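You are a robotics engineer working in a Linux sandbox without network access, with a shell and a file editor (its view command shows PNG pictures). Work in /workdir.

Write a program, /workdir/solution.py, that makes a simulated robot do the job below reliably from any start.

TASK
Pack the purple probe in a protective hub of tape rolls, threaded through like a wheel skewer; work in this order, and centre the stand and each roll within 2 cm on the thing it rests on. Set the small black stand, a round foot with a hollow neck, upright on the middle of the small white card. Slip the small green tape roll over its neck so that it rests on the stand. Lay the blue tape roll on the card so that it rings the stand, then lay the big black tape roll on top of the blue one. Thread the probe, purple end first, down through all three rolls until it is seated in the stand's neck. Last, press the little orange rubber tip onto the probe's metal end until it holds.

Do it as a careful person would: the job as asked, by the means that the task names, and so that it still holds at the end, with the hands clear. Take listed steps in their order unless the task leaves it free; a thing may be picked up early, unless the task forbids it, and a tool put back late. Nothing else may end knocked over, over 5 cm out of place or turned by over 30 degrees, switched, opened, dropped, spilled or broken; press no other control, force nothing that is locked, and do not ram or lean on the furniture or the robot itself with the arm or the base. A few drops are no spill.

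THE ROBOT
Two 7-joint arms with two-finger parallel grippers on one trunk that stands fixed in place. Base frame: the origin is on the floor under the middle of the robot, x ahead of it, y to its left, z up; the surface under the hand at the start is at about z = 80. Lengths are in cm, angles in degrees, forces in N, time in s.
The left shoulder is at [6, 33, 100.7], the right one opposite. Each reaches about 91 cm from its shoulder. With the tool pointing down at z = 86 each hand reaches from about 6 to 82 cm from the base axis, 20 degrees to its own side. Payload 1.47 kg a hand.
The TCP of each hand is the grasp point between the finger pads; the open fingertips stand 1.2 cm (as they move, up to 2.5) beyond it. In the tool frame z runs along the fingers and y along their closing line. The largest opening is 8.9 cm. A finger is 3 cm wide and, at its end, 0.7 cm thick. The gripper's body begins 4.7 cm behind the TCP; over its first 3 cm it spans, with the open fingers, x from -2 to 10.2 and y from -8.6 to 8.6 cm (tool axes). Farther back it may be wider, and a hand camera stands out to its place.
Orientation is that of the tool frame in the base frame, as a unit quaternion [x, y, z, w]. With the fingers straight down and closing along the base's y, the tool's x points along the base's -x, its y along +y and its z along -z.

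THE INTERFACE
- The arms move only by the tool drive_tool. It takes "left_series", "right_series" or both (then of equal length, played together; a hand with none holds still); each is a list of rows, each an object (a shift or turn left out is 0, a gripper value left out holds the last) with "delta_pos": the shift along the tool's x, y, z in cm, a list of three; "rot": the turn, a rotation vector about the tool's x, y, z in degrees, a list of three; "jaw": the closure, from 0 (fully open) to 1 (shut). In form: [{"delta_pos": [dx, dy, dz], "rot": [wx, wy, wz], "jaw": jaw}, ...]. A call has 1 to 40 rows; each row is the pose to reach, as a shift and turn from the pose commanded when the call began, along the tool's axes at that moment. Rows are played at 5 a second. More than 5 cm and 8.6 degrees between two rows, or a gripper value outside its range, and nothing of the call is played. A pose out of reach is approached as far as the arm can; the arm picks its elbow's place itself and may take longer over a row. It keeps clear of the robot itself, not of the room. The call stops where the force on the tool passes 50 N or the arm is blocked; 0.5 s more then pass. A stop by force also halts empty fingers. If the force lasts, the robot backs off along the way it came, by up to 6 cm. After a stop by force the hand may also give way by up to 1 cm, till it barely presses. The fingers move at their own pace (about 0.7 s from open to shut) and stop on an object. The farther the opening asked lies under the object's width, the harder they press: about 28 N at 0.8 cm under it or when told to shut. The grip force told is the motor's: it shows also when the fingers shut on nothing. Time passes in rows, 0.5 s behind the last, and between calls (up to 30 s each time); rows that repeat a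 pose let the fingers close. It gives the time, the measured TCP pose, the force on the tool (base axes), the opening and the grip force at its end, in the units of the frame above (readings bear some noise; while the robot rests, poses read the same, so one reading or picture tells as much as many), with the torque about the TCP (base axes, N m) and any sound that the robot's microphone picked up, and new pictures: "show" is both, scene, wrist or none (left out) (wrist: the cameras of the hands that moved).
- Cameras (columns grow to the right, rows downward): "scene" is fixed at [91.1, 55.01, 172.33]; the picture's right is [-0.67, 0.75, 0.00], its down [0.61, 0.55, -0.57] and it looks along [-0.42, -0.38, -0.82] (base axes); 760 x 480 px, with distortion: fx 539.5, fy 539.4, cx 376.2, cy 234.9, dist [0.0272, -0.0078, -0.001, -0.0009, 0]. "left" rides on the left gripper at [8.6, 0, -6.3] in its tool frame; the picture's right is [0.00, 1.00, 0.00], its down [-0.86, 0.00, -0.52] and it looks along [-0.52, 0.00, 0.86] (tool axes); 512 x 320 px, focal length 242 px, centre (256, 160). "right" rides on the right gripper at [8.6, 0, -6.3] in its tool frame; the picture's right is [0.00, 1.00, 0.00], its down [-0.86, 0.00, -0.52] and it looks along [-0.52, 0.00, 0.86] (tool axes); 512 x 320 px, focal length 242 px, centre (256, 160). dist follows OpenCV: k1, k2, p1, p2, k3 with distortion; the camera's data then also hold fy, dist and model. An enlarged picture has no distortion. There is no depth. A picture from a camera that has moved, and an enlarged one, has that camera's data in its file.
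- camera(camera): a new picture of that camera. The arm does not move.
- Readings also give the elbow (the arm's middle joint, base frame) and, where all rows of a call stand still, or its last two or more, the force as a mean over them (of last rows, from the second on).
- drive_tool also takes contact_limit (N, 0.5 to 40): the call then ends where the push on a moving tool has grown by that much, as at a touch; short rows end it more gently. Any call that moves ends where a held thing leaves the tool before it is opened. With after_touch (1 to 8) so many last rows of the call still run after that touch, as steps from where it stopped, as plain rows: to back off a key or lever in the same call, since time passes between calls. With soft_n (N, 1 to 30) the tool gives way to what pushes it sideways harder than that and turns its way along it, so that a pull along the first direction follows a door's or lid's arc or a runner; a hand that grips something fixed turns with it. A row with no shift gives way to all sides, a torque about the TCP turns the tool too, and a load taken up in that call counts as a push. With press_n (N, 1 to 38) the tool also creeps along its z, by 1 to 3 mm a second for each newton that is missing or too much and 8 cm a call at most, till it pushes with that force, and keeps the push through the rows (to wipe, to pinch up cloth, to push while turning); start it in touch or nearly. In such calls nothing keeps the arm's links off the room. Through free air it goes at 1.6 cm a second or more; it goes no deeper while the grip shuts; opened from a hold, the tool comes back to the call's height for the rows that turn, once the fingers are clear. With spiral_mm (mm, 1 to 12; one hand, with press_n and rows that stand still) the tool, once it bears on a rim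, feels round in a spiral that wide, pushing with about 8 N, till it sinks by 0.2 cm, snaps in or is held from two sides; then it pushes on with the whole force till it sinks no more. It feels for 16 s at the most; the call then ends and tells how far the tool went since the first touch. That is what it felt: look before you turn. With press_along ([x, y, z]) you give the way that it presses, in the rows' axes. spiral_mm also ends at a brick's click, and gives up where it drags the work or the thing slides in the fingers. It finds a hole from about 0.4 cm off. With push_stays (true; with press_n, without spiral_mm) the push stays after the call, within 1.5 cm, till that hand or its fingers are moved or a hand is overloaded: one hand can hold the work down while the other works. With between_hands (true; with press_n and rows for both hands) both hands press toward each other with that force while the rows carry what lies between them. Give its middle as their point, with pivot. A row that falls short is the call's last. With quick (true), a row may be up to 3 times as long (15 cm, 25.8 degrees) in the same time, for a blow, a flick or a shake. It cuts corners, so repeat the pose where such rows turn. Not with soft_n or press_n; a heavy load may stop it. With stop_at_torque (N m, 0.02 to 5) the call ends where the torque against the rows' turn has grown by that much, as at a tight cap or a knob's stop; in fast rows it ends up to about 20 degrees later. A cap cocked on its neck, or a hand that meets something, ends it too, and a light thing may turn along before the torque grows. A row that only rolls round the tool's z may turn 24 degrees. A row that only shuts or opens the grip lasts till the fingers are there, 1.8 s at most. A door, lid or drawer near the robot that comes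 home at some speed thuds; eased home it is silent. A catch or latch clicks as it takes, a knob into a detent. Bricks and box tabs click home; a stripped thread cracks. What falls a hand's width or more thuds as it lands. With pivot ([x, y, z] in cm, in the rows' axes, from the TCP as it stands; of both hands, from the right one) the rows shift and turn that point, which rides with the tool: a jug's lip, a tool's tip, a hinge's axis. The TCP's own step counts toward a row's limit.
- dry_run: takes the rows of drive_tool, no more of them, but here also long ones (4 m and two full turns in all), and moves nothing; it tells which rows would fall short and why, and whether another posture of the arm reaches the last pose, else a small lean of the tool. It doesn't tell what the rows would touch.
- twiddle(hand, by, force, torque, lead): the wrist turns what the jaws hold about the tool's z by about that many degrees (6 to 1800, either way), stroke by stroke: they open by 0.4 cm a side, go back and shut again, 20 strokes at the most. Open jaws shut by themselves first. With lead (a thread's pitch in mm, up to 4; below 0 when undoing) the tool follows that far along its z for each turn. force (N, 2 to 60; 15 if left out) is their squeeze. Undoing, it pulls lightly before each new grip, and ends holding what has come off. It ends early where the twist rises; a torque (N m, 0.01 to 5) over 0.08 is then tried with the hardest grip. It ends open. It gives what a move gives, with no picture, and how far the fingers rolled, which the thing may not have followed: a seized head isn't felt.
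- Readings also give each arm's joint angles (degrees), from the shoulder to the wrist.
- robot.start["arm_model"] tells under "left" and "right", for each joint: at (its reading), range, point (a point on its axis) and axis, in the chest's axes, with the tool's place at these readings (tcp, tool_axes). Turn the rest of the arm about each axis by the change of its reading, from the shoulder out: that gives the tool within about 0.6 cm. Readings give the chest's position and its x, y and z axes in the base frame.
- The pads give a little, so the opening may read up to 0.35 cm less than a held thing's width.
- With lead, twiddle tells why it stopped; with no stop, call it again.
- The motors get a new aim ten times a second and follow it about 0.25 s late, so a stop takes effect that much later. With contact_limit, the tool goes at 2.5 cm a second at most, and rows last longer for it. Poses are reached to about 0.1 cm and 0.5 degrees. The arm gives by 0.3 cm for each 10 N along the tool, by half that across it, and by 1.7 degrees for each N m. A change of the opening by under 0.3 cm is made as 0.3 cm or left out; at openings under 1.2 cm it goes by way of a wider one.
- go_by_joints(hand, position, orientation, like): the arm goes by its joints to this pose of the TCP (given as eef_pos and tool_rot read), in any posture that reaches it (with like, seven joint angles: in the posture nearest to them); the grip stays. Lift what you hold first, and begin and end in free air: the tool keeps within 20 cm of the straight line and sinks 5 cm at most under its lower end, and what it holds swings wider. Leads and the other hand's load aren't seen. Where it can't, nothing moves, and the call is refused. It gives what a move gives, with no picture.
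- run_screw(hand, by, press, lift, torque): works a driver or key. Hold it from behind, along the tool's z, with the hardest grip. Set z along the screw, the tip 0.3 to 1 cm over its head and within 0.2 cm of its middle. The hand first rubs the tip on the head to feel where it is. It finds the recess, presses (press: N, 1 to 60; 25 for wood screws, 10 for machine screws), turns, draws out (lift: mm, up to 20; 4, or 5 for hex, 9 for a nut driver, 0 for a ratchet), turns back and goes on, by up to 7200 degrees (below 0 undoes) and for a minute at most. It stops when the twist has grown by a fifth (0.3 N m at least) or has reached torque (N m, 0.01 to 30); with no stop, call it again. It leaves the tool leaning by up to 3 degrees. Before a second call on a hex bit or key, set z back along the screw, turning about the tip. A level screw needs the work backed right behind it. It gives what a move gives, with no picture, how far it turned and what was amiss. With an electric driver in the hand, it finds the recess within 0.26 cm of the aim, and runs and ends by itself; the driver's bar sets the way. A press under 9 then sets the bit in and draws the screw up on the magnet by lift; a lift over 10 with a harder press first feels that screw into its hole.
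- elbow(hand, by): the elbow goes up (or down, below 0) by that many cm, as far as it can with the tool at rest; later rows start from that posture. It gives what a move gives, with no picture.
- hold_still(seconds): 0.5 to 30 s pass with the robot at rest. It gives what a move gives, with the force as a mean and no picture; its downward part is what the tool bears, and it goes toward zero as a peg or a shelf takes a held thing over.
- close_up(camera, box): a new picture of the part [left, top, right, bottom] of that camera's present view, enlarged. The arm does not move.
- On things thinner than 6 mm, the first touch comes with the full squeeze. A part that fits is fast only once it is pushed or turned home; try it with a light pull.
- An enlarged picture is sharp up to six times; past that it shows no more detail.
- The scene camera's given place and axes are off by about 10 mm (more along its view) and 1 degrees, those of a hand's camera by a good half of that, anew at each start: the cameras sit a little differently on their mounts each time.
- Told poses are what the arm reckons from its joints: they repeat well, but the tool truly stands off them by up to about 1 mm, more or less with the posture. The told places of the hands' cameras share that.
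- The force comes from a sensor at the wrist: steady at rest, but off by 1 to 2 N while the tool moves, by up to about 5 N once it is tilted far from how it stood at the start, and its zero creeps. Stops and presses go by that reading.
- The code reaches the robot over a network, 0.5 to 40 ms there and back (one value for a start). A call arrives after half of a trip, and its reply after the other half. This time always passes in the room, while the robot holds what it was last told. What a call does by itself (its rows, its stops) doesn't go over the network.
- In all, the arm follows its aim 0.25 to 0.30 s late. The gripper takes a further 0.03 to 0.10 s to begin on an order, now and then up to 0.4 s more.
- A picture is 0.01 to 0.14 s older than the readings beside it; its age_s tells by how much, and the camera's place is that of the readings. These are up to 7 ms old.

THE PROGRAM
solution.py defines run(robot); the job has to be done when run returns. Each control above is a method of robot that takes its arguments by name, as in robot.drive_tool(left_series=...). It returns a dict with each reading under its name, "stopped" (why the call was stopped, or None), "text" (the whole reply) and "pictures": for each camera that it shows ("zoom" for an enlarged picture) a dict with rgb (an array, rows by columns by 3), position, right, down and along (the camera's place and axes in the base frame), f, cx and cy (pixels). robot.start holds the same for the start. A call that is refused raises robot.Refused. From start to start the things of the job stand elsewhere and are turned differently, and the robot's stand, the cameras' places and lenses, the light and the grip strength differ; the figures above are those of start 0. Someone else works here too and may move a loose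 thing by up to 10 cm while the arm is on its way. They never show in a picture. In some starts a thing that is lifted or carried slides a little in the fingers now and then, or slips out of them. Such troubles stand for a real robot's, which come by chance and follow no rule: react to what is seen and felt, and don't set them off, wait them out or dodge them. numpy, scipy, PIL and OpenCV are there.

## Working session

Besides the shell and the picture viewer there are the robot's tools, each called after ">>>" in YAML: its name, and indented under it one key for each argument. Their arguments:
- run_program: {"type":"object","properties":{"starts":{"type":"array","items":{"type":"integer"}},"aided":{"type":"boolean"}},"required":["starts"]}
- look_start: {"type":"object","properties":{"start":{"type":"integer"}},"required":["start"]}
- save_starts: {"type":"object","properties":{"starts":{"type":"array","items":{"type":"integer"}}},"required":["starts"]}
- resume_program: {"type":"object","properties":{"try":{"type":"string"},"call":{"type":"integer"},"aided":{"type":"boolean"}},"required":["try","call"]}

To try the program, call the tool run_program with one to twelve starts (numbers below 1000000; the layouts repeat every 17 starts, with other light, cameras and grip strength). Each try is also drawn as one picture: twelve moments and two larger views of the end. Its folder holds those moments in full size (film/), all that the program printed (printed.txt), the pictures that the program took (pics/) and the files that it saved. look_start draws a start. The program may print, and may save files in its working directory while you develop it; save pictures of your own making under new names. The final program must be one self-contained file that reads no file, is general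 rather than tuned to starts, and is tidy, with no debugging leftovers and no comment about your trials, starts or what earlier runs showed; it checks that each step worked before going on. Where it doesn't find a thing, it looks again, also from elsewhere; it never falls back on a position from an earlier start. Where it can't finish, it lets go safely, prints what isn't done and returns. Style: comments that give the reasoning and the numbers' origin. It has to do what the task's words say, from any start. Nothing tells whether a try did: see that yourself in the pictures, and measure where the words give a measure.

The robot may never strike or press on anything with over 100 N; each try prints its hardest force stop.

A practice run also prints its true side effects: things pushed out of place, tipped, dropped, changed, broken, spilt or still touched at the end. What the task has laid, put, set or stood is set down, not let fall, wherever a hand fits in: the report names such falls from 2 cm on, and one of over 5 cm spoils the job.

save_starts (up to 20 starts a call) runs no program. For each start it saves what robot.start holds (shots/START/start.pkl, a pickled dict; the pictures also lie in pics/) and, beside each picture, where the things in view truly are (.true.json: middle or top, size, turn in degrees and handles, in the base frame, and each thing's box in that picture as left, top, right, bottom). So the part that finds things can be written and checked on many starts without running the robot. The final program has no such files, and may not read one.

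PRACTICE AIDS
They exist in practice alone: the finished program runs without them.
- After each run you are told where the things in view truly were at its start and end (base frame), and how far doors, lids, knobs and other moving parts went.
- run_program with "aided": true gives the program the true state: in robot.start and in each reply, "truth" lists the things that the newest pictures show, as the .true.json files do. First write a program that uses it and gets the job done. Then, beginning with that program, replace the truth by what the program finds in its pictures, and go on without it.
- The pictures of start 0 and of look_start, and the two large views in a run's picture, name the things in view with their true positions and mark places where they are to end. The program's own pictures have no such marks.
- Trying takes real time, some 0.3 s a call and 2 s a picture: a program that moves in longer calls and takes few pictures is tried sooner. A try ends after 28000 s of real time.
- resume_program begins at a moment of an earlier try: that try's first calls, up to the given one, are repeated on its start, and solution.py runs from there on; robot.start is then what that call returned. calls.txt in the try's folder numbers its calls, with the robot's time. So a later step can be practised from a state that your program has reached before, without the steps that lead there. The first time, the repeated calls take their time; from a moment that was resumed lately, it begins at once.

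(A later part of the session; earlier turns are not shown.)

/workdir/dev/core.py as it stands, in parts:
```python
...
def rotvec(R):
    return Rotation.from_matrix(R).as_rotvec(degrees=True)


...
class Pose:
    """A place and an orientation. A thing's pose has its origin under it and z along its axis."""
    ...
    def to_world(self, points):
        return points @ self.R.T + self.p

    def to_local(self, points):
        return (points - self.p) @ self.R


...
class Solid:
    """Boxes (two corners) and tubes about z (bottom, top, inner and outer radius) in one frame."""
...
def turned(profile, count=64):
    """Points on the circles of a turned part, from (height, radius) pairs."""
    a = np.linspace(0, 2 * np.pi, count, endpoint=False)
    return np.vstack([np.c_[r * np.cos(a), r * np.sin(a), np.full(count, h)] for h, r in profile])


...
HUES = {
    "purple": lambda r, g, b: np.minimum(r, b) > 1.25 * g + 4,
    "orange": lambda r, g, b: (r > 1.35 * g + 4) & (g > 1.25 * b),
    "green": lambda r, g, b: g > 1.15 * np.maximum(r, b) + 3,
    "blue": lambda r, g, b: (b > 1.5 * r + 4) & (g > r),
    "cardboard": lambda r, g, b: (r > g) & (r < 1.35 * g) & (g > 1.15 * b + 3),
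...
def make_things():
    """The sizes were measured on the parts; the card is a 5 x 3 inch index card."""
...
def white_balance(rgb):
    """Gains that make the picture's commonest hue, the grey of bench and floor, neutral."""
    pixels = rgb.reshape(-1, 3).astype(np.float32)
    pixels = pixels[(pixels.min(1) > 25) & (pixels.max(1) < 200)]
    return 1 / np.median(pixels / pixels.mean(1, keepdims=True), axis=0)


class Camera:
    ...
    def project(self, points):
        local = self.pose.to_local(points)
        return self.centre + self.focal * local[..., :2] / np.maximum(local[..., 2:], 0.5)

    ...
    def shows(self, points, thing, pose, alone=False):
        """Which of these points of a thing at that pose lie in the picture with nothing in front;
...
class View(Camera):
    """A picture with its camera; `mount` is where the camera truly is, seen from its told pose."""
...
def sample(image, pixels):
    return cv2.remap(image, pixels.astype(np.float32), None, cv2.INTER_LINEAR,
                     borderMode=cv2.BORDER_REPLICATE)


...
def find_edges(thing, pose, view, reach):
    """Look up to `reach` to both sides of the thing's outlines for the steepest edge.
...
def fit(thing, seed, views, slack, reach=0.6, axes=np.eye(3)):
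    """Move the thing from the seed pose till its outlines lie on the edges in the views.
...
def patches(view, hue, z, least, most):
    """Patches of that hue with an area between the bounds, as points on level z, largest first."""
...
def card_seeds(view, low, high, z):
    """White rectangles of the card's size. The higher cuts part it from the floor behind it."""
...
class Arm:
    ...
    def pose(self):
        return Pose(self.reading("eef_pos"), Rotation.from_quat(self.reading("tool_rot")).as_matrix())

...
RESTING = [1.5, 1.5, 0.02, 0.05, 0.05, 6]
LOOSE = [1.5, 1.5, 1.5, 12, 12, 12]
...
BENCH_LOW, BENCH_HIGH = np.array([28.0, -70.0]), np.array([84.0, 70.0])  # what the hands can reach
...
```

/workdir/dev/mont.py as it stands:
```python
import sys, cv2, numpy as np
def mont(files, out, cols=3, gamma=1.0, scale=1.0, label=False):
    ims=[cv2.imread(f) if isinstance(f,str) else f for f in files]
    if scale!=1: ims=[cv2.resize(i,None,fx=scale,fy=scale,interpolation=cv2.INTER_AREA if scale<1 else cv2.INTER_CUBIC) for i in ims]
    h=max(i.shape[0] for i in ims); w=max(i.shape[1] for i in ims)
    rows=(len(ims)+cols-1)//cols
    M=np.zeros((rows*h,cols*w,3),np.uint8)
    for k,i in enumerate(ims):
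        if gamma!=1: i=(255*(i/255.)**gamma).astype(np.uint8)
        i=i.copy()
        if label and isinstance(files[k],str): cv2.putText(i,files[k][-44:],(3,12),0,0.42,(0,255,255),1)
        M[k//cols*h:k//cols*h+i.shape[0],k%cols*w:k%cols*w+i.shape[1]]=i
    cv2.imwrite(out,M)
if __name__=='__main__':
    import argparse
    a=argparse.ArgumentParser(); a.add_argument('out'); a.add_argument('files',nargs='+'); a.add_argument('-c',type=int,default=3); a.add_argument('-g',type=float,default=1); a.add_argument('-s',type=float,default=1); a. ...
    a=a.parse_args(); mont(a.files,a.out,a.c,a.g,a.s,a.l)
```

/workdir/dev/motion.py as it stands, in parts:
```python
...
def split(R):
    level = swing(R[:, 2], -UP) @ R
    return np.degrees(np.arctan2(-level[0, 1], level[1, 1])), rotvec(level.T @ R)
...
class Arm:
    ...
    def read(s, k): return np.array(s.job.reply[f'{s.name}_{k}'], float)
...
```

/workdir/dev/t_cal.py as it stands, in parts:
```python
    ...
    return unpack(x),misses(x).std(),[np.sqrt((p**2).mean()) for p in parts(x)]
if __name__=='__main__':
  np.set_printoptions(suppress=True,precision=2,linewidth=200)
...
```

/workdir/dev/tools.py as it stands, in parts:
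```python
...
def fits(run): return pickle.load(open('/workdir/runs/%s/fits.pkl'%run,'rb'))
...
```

View /workdir/pics/a.png

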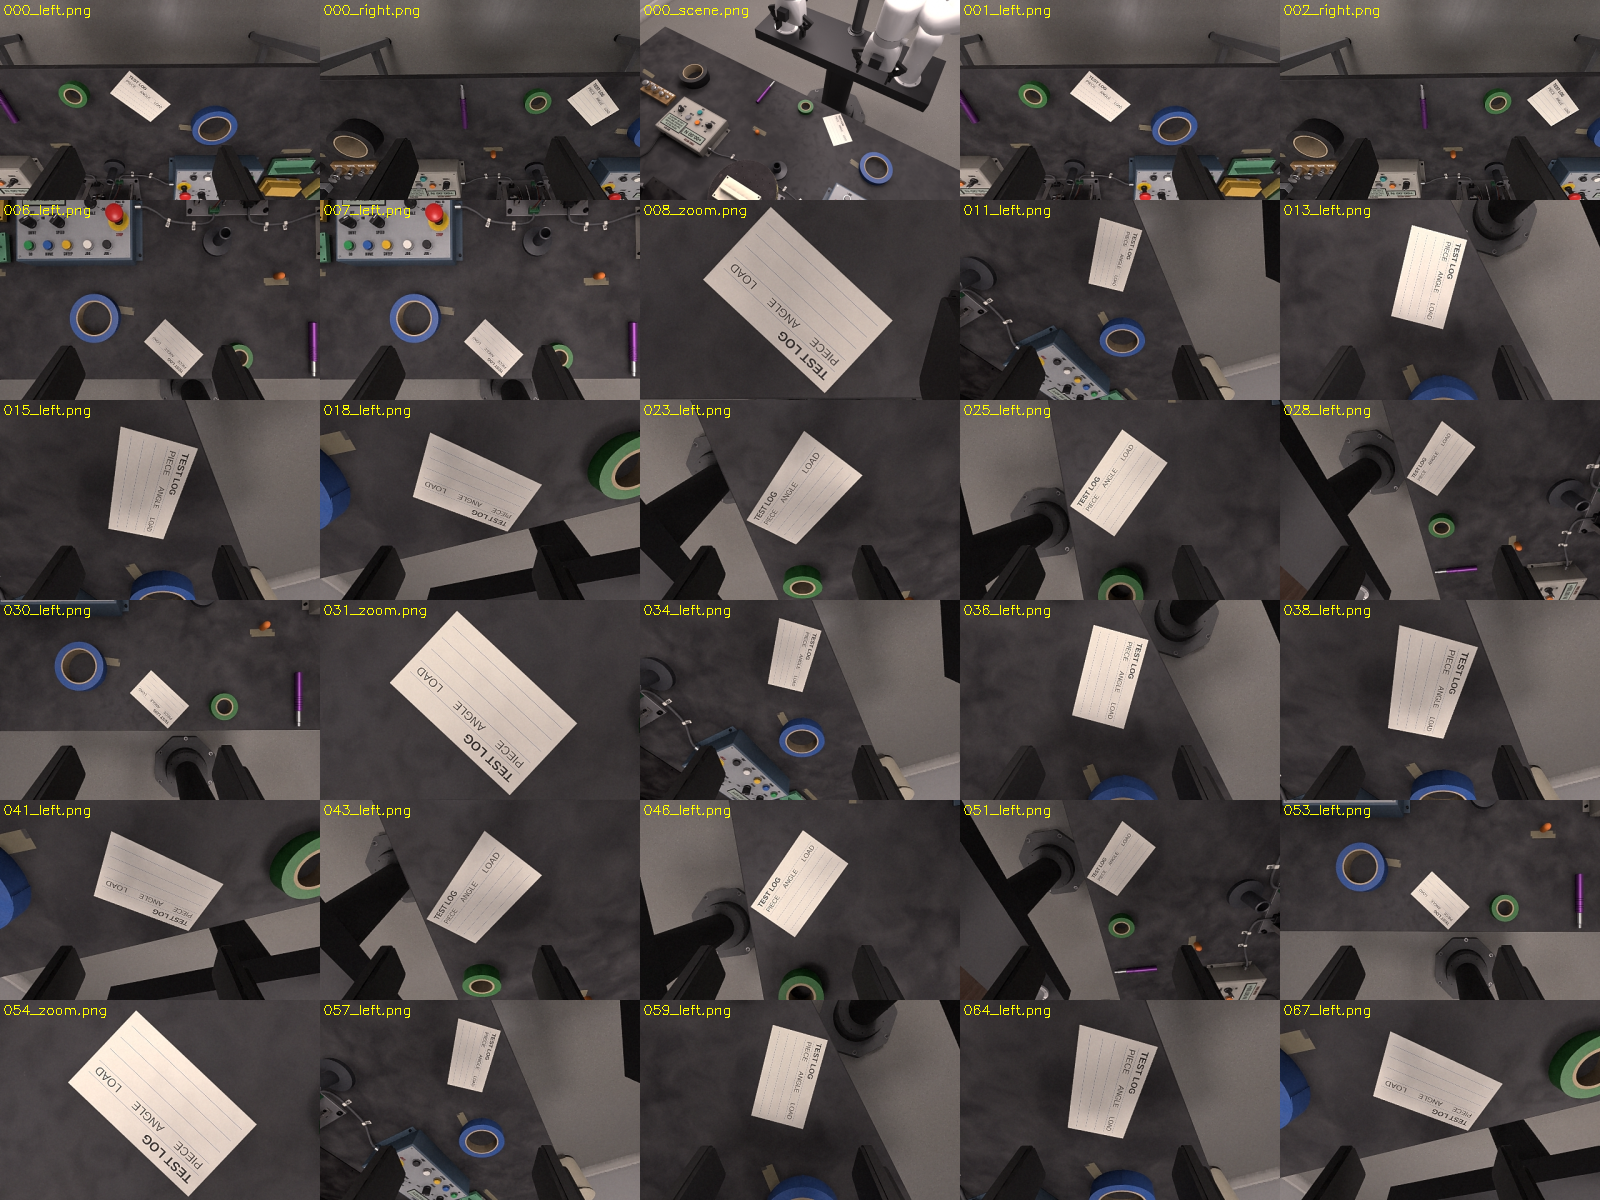

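```bash
cd /workdir/dev; cat ../runs/045_start134/pics/011_left.json; cat > t_cal2.py <<'EOF'
import sys,json,glob
from core import *
np.set_printoptions(suppress=True,precision=2,linewidth=200)
def pic(run,n):
    f=glob.glob(f'/workdir/runs/{run}/pics/{n:03d}_*.png')[0]; d=json.load(open(f[:-3]+'json')); d['rgb']=cv2.imread(f)[...,::-1]; return d
if __name__=='__main__':
    run='045_start134'
    gains=white_balance(cv2.imread(f'/workdir/runs/{run}/pics/000_left.png')[...,::-1])
    card=make_things()[0]
    v=View(pic(run,7),gains)
    for pts in patches(v,'red',88.6,6,14): print('knob',pts.mean(0))
    seeds=card_seeds(v,BENCH_LOW,BENCH_HIGH,80); p,q=fit(card,seeds[0],[v],RESTING); print(p.p,q)
    p,q=fit(card,p,[View(pic(run,8),gains)],RESTING); print(p.p,q); print([ (a.p,b) for a,b in [fit(card,p,[View(pic(run,8),gains)],LOOSE)]])
    card.pose=p
    for n in (11,13,15,18,23,25,28):
        view=View(pic(run,n),gains); slack=[1,1,1,2,2,2]
        for seed in [card.pose]+card_seeds(view,BENCH_LOW,BENCH_HIGH,80)[:1]:
            a,qa=fit(card,seed,[view],slack,reach=1.5); b,qb=fit(card,a,[view],slack)
            places,planes,_,clear,_=find_edges(card,b,view,0.15)
            true=(np.abs(np.sum(planes*(places-view.pose.p),axis=1))<0.06)&(clear>0.9)
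            print(n,seed.p,a.p,round(qa,2),b.p,round(qb,2),rotvec(b.R),true.sum())
EOF
python3 t_cal2.py
```

```text
{"position": [46.21, 11.05, 110.43], "right": [-0.8851, 0.4654, -0.0024], "down": [0.3973, 0.7583, 0.5168], "along": [0.2424, 0.4565, -0.856], "f": 242.4, "cx": 256.0, "cy": 160.0, "age_s": 0.02}knob [78.98 30.78 88.6 ]
[49.82 18.34 80.  ] 0.5416666666666666
[49.84 18.35 80.  ] 0.5
[(array([50.18, 18.62, 80.83]), 1.0)]
11 [49.84 18.35 80.  ] [51.42 17.87 80.98] 1.0 [51.42 17.86 80.99] 1.0 [ 0.28 -0.31 47.21] 72
11 [51.61 18.15 80.  ] [51.42 17.87 80.98] 1.0 [51.42 17.86 80.99] 1.0 [ 0.3  -0.3  47.21] 72
13 [49.84 18.35 80.  ] [50.56 17.52 77.08] 0.87 [50.56 17.51 77.05] 0.86 [ 0.3   0.28 47.06] 60
13 [51.67 18.05 80.  ] [51.64 18.11 80.89] 1.0 [51.64 18.11 80.89] 1.0 [ 0.7   0.26 47.05] 72
15 [49.84 18.35 80.  ] [51.13 18.64 78.22] 0.84 [51.13 18.64 78.21] 0.84 [ 0.16  0.25 47.28] 60
15 [51.86 18.32 80.  ] [51.47 17.8  80.96] 1.0 [51.47 17.8  80.96] 1.0 [ 0.35 -0.17 47.21] 72
18 [49.84 18.35 80.  ] [50.94 18.86 81.  ] 1.0 [50.94 18.86 81.  ] 1.0 [-0.32  0.34 47.22] 72
18 [50.36 19.06 80.  ] [50.94 18.86 81.  ] 1.0 [50.94 18.86 81.  ] 1.0 [-0.32  0.35 47.22] 72
23 [49.84 18.35 80.  ] [49.99 18.15 81.  ] 1.0 [49.99 18.15 81.  ] 1.0 [-0.26  0.04 47.18] 72
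23 [49.86 17.46 80.  ] [49.99 18.15 81.  ] 1.0 [49.99 18.15 81.  ] 1.0 [-0.26  0.04 47.18] 72
25 [49.84 18.35 80.  ] [49.93 17.75 80.86] 1.0 [49.93 17.75 80.86] 1.0 [-0.36 -0.22 47.04] 72
25 [49.91 17.75 80.  ] [49.93 17.75 80.86] 1.0 [49.93 17.75 80.86] 1.0 [-0.35 -0.22 47.04] 72
28 [49.84 18.35 80.  ] [50.02 18.1  81.02] 1.0 [50.02 18.1  81.03] 1.0 [-0.17  0.07 47.18] 72
28 [49.95 17.74 80.  ] [50.02 18.1  81.02] 1.0 [50.02 18.1  81.03] 1.0 [-0.18  0.08 47.18] 72
```

```bash
cd /workdir; grep -h "   mount" runs/0[34]*/log.txt | sed 's/.*mount//' | sort -u | python3 -c "
import sys,re,numpy as np
a=np.array([[float(x) for x in re.findall(r'-?\d+\.\d*',l)][:7] for l in sys.stdin]); np.set_printoptions(precision=2,suppress=True); print(len(a),a.std(0),np.abs(a).max(0),a[:,6].min())"; sed -n '84,150p' runs/045_start140/calls.txt | awk '{printf "%s %s %s; ",$1,$2,substr($4,1,5)}'; ls runs/045_start140/pics | grep png | tr '\n' ' '
```

```text
60 [0.31 0.35 0.68 0.32 0.25 0.18 0.02] [ 0.74  0.8   1.86  0.67  0.7   0.48 80.05] 79.96
84 162.5 close; 85 166.6 drive; 86 169.4 go_by; 87 173.2 drive; 88 174.5 drive; 89 174.5 close; 90 181.1 drive; 91 181.1 close; 92 182.2 camer; 93 184.4 close; 94 188.6 drive; 95 191.5 drive; 96 192.4 drive; 97 192.4 close; 98 198.9 drive; 99 198.9 close; 100 203.1 drive; 101 204.2 drive; 102 205.8 drive; 103 209.7 drive; 104 209.7 close; 105 211.6 camer; 106 213.9 close; 107 220.2 drive; 108 221.9 drive; 109 223.1 drive; 110 225.4 drive; 111 227.4 drive; 112 230.0 go_by; 113 233.9 drive; 114 233.9 camer; 115 236.4 close; 116 239.3 drive; 117 239.3 camer; 118 241.8 close; 119 245.2 drive; 120 245.2 camer; 121 247.4 close; 122 254.5 go_by; 123 256.5 drive; 124 257.6 drive; 125 257.6 close; 126 261.9 drive; 127 261.9 close; 128 265.4 drive; 129 266.8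 drive; 130 268.4 drive; 131 272.4 drive; 132 274.2 drive; 133 275.0 drive; 134 276.2 drive; 135 278.3 drive; 136 280.5 drive; 137 280.5 camer; 138 285.4 drive; 139 285.4 camer; 140 291.7 go_by; 141 293.0 drive; 142 293.0 camer; 143 296.2 drive; 144 296.2 camer; 145 299.5 go_by; 146 300.6 drive; 147 300.6 camer; 148 303.7 drive; 149 303.7 camer; 150 336.6 drive; 000_left.png 000_right.png 000_scene.png 001_left.png 002_left.png 003_zoom.png 007_left.png 009_left.png 011_left.png 014_left.png 016_left.png 019_left.png 021_left.png 026_right.png 028_right.png 030_right.png 033_right.png 035_right.png 038_right.png 040_right.png 044_left.png 045_left.png 046_zoom.png 048_zoom.png 049_zoom.png 051_zoom.png 052_zoom.png 056_right.png 057_zoom.png 062_left.png 063_zoom.png 068_zoom.png 071_zoom.png 077_zoom.png 085_zoom.png 088_zoom.png 091_zoom.png 097_zoom.png 099_zoom.png 105_zoom.png 111_zoom.png 114_zoom.png 115_right.png 116_zoom.png 121_zoom.png 123_zoom.png 129_zoom.png 130_right.png 131_zoom.png 141_left.png 142_zoom.png 145_left.png 146_zoom.png 148_left.png 149_zoom.png 154_zoom.png 156_zoom.png 167_left.png 170_left.png 173_left.png 175_left.png 179_left.png 181_left.png 185_zoom.png 187_zoom.png 195_left.png 196_zoom.png 199_zoom.png 201_zoom.png 207_zoom.png 213_zoom.png 216_zoom.png 219_zoom.png 224_zoom.png 226_zoom.png 231_zoom.png 235_zoom.png 237_zoom.png 242_zoom.png 244_zoom.png 250_zoom.png 255_zoom.png 256_right.png 260_right.png 262_right.png 264_right.png 266_right.png 268_right.png 270_right.png 273_right.png 275_right.png 277_right.png 279_right.png 281_right.png 284_right.png 287_left.png 288_zoom.png 291_zoom.png 293_zoom.png 299_zoom.png 301_left.png 306_zoom.png 311_zoom.png 313_zoom.png 321_right.png 323_right.png 324_zoom.png 326_right.png 327_zoom.png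 329_right.png 330_zoom.png 333_right.png 334_zoom.png 336_right.png 337_zoom.png 343_zoom.png 345_zoom.png 350_zoom.png 352_zoom.png 358_zoom.png 363_zoom.png 365_zoom.png 370_zoom.png 371_zoom.png 375_zoom.png 377_zoom.png 379_zoom.png 383_zoom.png 
```

View /workdir/runs/045_start140/film.png

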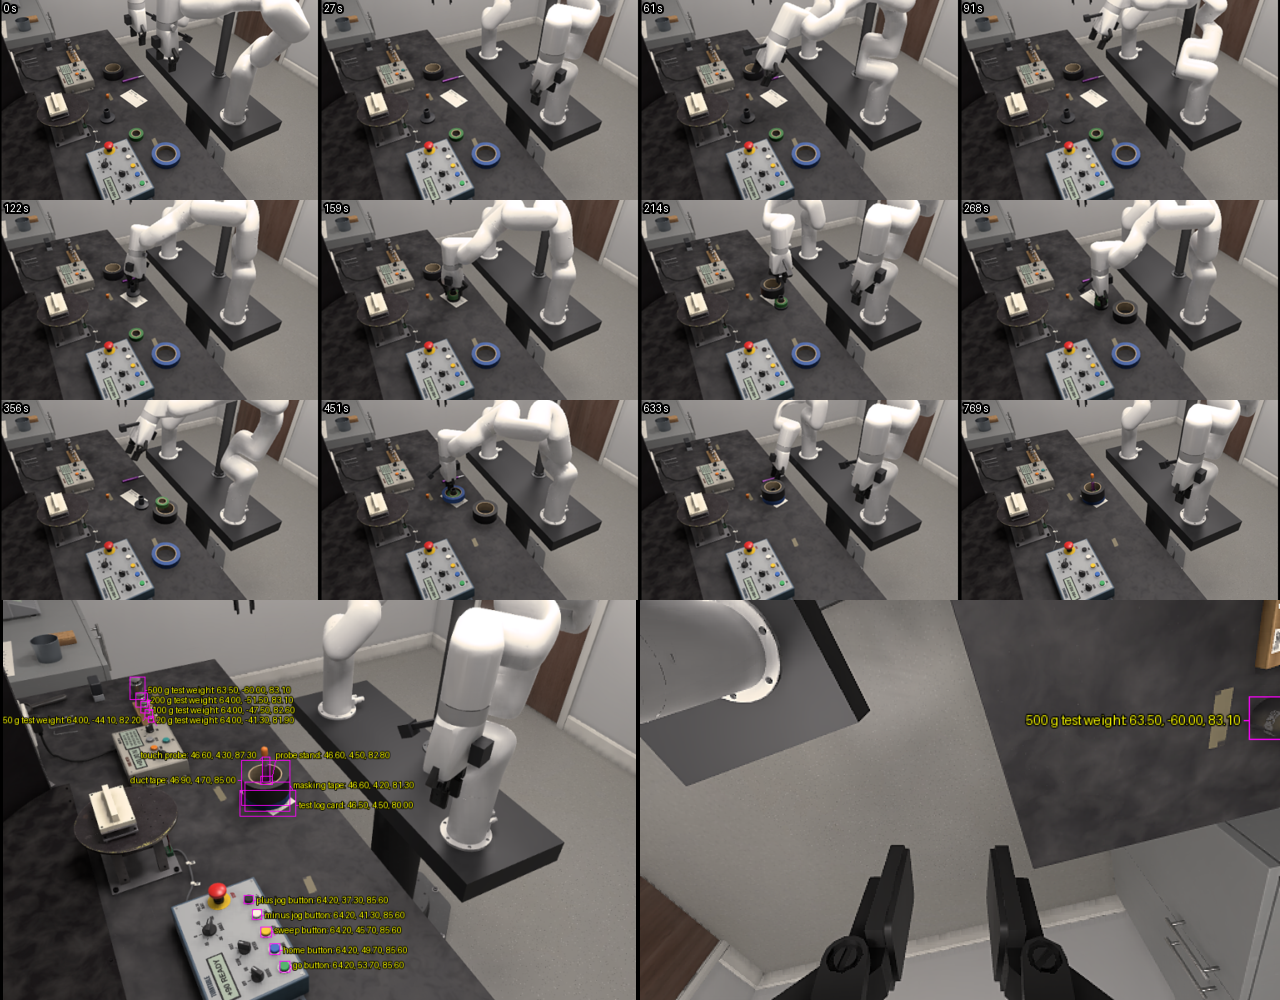

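```bash
cd /workdir; cat > dev/sheet.py <<'EOF'
import glob,cv2,numpy as np,sys
run=sys.argv[1]; ims=[]
for n in sys.argv[2].split(','):
    f=glob.glob(f'/workdir/runs/{run}/pics/{int(n):03d}_*.png')[0]
    im=cv2.resize(cv2.imread(f),(320,200),interpolation=cv2.INTER_AREA); cv2.putText(im,f.split('/')[-1],(3,14),0,0.45,(0,255,255),1); ims.append(im)
while len(ims)%5: ims.append(ims[0]*0)
cv2.imwrite('/workdir/pics/a.png',np.vstack([np.hstack(ims[i:i+5]) for i in range(0,len(ims),5)]))
EOF
python3 dev/sheet.py 045_start140 44,45,46,48,49,51,52,56,57,62,63,111,114,115,116,121,123,129,130,131,141,142,145,146,148,149,154,156,167,170
```

```text
(no output)
```

View /workdir/pics/a.png

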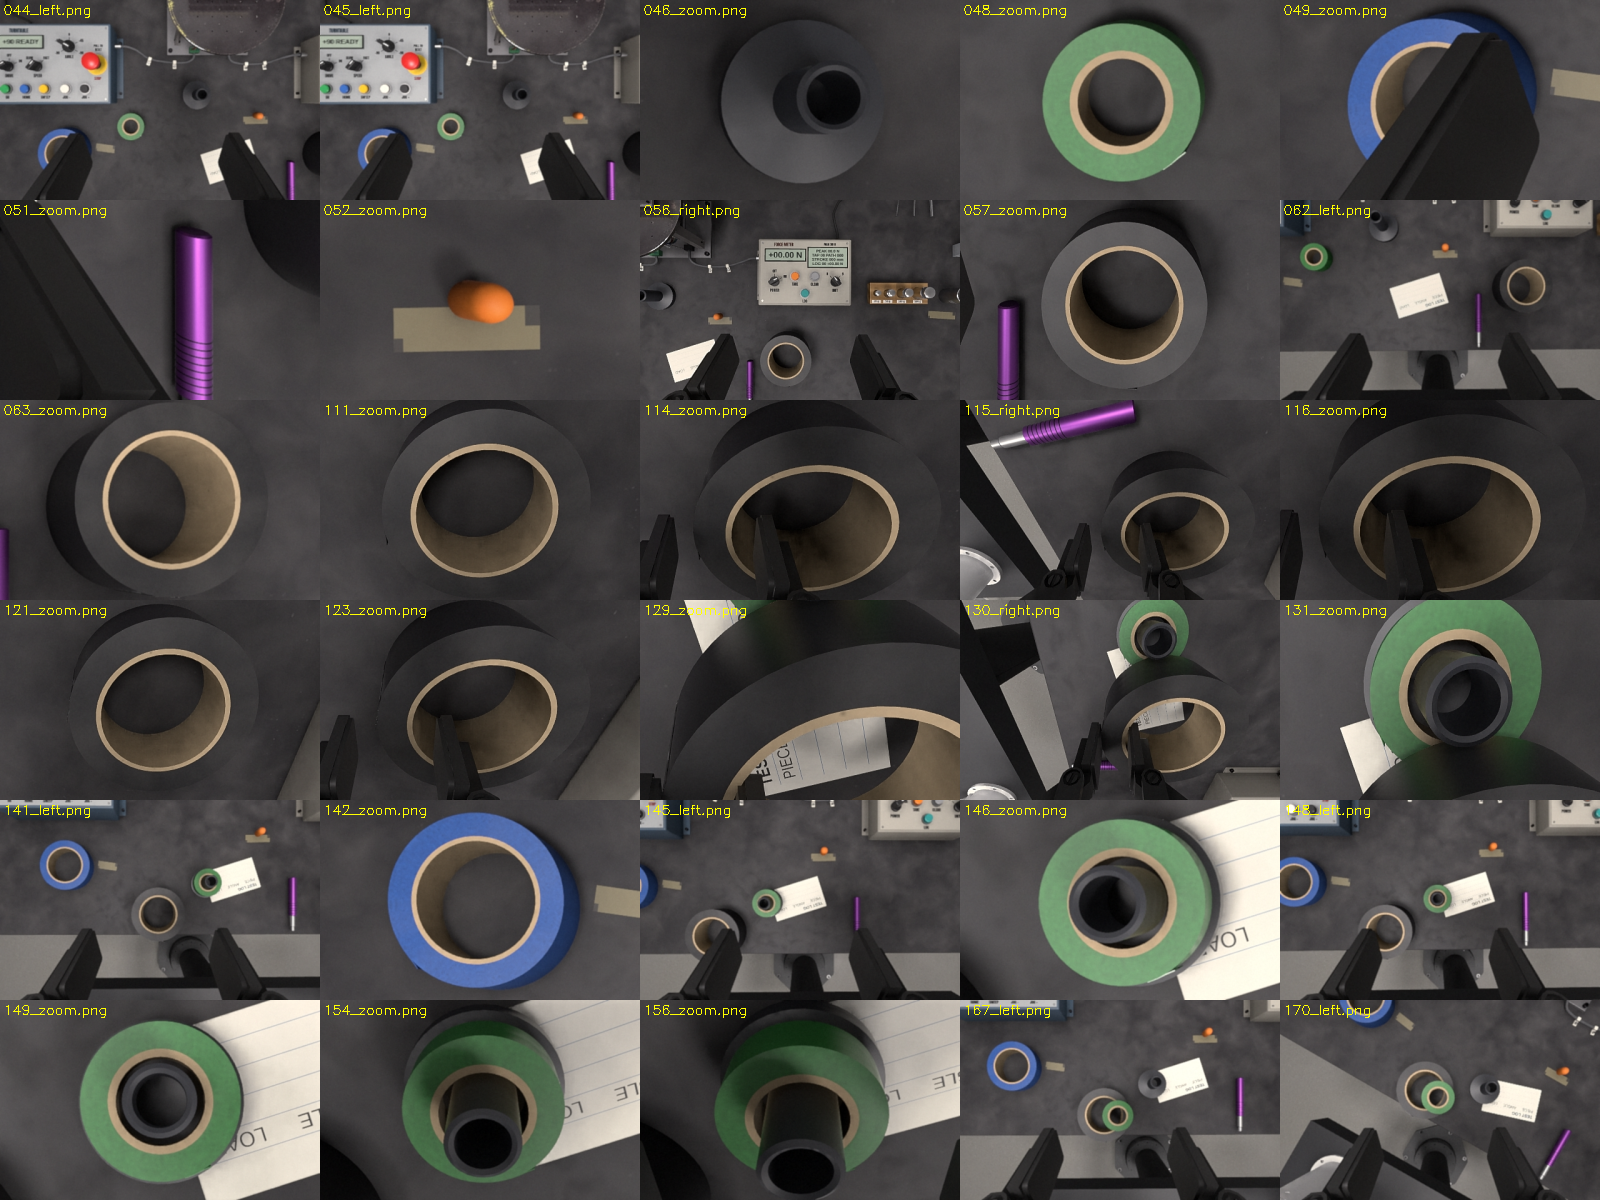

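```bash
cd /workdir/dev; cat tools.py | head -40; cat > t_face.py <<'EOF'
import glob,pickle,sys,collections
from tools import *
from core import *
things={t.name:t for t in make_things()}
out=collections.defaultdict(list)
for run in sorted(glob.glob('/workdir/runs/0[34]*')):
    try: fits=pickle.load(open(run+'/fits.pkl','rb'))
    except Exception: continue
    best={}
    for f in fits:
        if f['name'].endswith('roll') and f['who'] in('confirm','look_in_hand','agreement') and f['q']>0.55:
            k=f['n'],f['name']
            if k not in best or f['q']>best[k]['q']: best[k]=f
    for (n,name),f in best.items():
        d=pickle.load(open(run+'/v%03d.pkl'%n,'rb')); t=things[name]
        pic=dict(rgb=d['rgb'],f=d['f'],cx=d['c'][0],cy=d['c'][1],position=d['pose'][0],right=d['pose'][1][:,0],down=d['pose'][1][:,1],along=d['pose'][1][:,2])
        bl=[(t.solid if len(tb)==1 and np.allclose(tb[0],t.solid.tubes[0]) else Solid(bx,tb),Pose(p,R)) for bx,tb,p,R in d['blockers']]
        v=View(pic,d['gains'],blockers=bl); pose=Pose(*f['pose'])
        pts=pose.to_world(turned([(t.height,t.radius-0.6),(t.height/2,t.radius)],24)); pts=pts[v.shows(pts,t,pose)]
        if not len(pts): out[name].append((-1,-1,0,run[14:],n,f['who'],f['q'])); continue
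        c=sample(v.rgb,v.project(pts)[None])[0].T
        out[name].append((HUES['blue'](*c).mean(),HUES['green'](*c).mean(),len(pts),run[14:],n,f['who'],round(f['q'],2)))
pickle.dump(dict(out),open('/tmp/face.pkl','wb'))
for name,k,sg in(('blue roll',0,1),('green roll',1,1),('black roll',0,-1)):
    L=sorted(out[name],key=lambda x:sg*x[k]); print(name,len(L),np.percentile([x[k] for x in L],[1,5,25,50,95]).round(2))
    for x in L[:10]: print('   ',round(x[k],2),*x[2:])
EOF
time python3 t_face.py
```

```text
import sys; sys.path.insert(0,'/workdir/dev')
from core import *
import pickle, json, glob
from mont import mont
NAMES=dict(zip(['card','stand','green roll','blue roll','black roll','probe','rubber tip'],['test log card','probe stand','insulating tape','masking tape','duct tape','touch probe','rubber tip']))
def truth_pose(th,T):
    t=T[NAMES[th.name]]; c=np.array(t['centre'],float)
    if th.name=='probe' and t['tilt']>60: R=swing(UP,-X)
    else: R=rot([0,0,t['yaw'] if th.name=='card' else 0])
    return Pose(c-R[:,2]*th.height/2,R)
def overlay(view,items,zoom=2,gamma=0.7,reach=0.1,crop=True):
    im=np.clip(view.rgb[:,:,::-1],0,255); im=(255*(im/255)**gamma).astype(np.uint8)
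    allp=np.vstack([view.project(p.to_world(o.points)) for th,p in items for o in th.outlines])
    if crop:
        c=(allp.min(0)+allp.max(0))/2; h=max((allp.max(0)-allp.min(0)).max()*0.58,8); zoom=200/h
        M=np.array([[zoom,0,200-zoom*c[0]],[0,zoom,200-zoom*c[1]]]); size=(400,400)
    else:
        M=np.array([[zoom,0,0],[0,zoom,0.]]); size=tuple(int(v) for v in view.size*zoom)
    im=cv2.warpAffine(im,M,size,flags=cv2.INTER_CUBIC)
    for th,p in items:
        for o in th.outlines:
            pl,n=trace(view,p.to_world(o.points)); ok=view.shows(pl,th,p)&(p.to_local(pl)[:,2]>o.root)
            for u,k in zip(view.project(pl)@M[:,:2].T+M[:,2],ok):
                if abs(u).max()<5000: cv2.circle(im,(int(u[0]*16),int(u[1]*16)),14,(0,255,255) if k else (0,0,255),-1,cv2.LINE_AA,4)
    return im
def label(im,*lines):
    for i,s in enumerate(lines): cv2.putText(im,s,(3,13+14*i),0,0.43,(0,0,0),3); cv2.putText(im,s,(3,13+14*i),0,0.43,(255,255,255),1)
    return im

def load_view(run,n):
    d=pickle.load(open('/workdir/runs/%s/v%03d.pkl'%(run,n),'rb'))
    R=d['pose'][1]
    pic=dict(rgb=d['rgb'],f=d['f'],cx=d['c'][0],cy=d['c'][1],position=d['pose'][0],right=R[:,0],down=R[:,1],along=R[:,2])
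    bl=[(Solid(boxes=b,tubes=t),Pose(p,R_)) for b,t,p,R_ in d['blockers']]
    v=View(pic,d['gains'],Pose(),bl); v.T=d['T']; v.tool=Pose(*d['tool']); v.width=d['width']; v.n=n; v.arm=d['arm']
    return v
def own(v,things):
    """swap pickled solids for the things' own ones"""
    out=[]
    for s,p in v.blockers:
blue roll 188 [0.72 0.83 0.96 1.   1.  ]
    0.52 21 031_start111 24 confirm 0.59
    0.68 28 044_start123 27 confirm 0.77
    0.73 26 044_start128 45 look_in_hand 0.98
    0.79 28 030_start8 24 confirm 0.82
    0.79 28 031_start117 51 confirm 0.97
    0.79 28 034_start117 50 confirm 0.92
    0.79 28 044_start127 24 confirm 0.84
    0.81 27 031_start110 24 confirm 0.87
    0.82 28 033_start117 45 confirm 0.98
    0.83 24 031_start114 49 confirm 0.97
green roll 162 [0.66 0.83 0.97 1.   1.  ]
    0.62 34 033_start117 27 confirm 0.85
    0.64 33 031_start117 28 confirm 0.79
    0.68 34 034_start117 28 confirm 0.85
    0.73 30 030_start8 66 confirm 1.0
    0.77 30 031_start117 43 confirm 0.99
    0.8 30 033_start114 41 confirm 0.98
    0.82 33 031_start111 23 confirm 0.79
    0.83 30 030_start0 51 confirm 1.0
    0.83 30 044_start120 43 confirm 1.0
    0.84 37 030_start15 27 confirm 0.92
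black roll 159 [0. 0. 0. 0. 0.]
    0.0 23 030_start0 28 confirm 0.84
    0.0 32 030_start0 62 confirm 0.88
    0.0 29 030_start0 63 confirm 0.87
    0.0 24 030_start0 66 confirm 0.99
    0.0 33 030_start0 67 confirm 0.96
    0.0 29 030_start0 68 confirm 0.91
    0.0 22 030_start0 70 look_in_hand 0.92
    0.0 31 030_start0 71 confirm 0.93
    0.0 35 030_start15 28 confirm 0.92
    0.0 28 030_start8 28 confirm 0.83
real	0m6.912s
user	0m6.089s
sys	0m0.666s
```

```bash
cd /workdir/dev; python3 - <<'EOF'
s=open('t_face.py').read()
s=s.replace("out[name].append((HUES['blue'](*c).mean(),HUES['green'](*c).mean(),","side=pose.to_local(pts)[:,2]<t.height-0.1; ratio=(c[2]-c[0])/(c[2]+c[0]+10)\n        out[name].append((np.median(ratio),np.median(ratio[side]) if side.sum()>3 else 0.5*(name=='blue roll'),")
s=s.replace("(('blue roll',0,1),('green roll',1,1),('black roll',0,-1))","(('blue roll',0,1),('blue roll',1,1),('black roll',0,-1),('black roll',1,-1),('green roll',0,-1))").replace("L[:10]","L[:4]")
open('t_face2.py','w').write(s)
EOF
python3 t_face2.py
```

```text
blue roll 188 [0.27 0.28 0.34 0.4  0.43]
    0.27 24 031_start113 43 confirm 0.98
    0.27 18 044_start121 75 confirm 0.97
    0.27 25 044_start128 49 confirm 0.9
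    0.27 26 044_start128 45 look_in_hand 0.98
blue roll 188 [0.13 0.21 0.36 0.38 0.5 ]
    0.1 21 031_start111 24 confirm 0.59
    0.13 28 031_start117 51 confirm 0.97
    0.13 24 033_start114 49 confirm 0.97
    0.14 24 031_start114 49 confirm 0.97
black roll 159 [-0.    0.    0.01  0.01  0.02]
    0.02 30 044_start127 44 confirm 0.89
    0.02 32 044_start127 43 confirm 0.9
    0.02 31 044_start127 47 confirm 0.87
    0.02 24 030_start0 66 confirm 0.99
black roll 159 [-0.02 -0.01 -0.    0.01  0.03]
    0.05 30 044_start127 28 confirm 0.86
    0.04 21 031_start117 52 look_in_hand 0.93
    0.04 30 044_start127 44 confirm 0.89
    0.04 25 044_start127 46 look_in_hand 0.9
green roll 162 [0.01 0.01 0.02 0.02 0.04]
    0.04 35 044_start129 43 confirm 1.0
    0.04 35 044_start127 34 confirm 1.0
    0.04 34 044_start124 32 confirm 1.0
    0.04 35 044_start125 36 confirm 1.0
```

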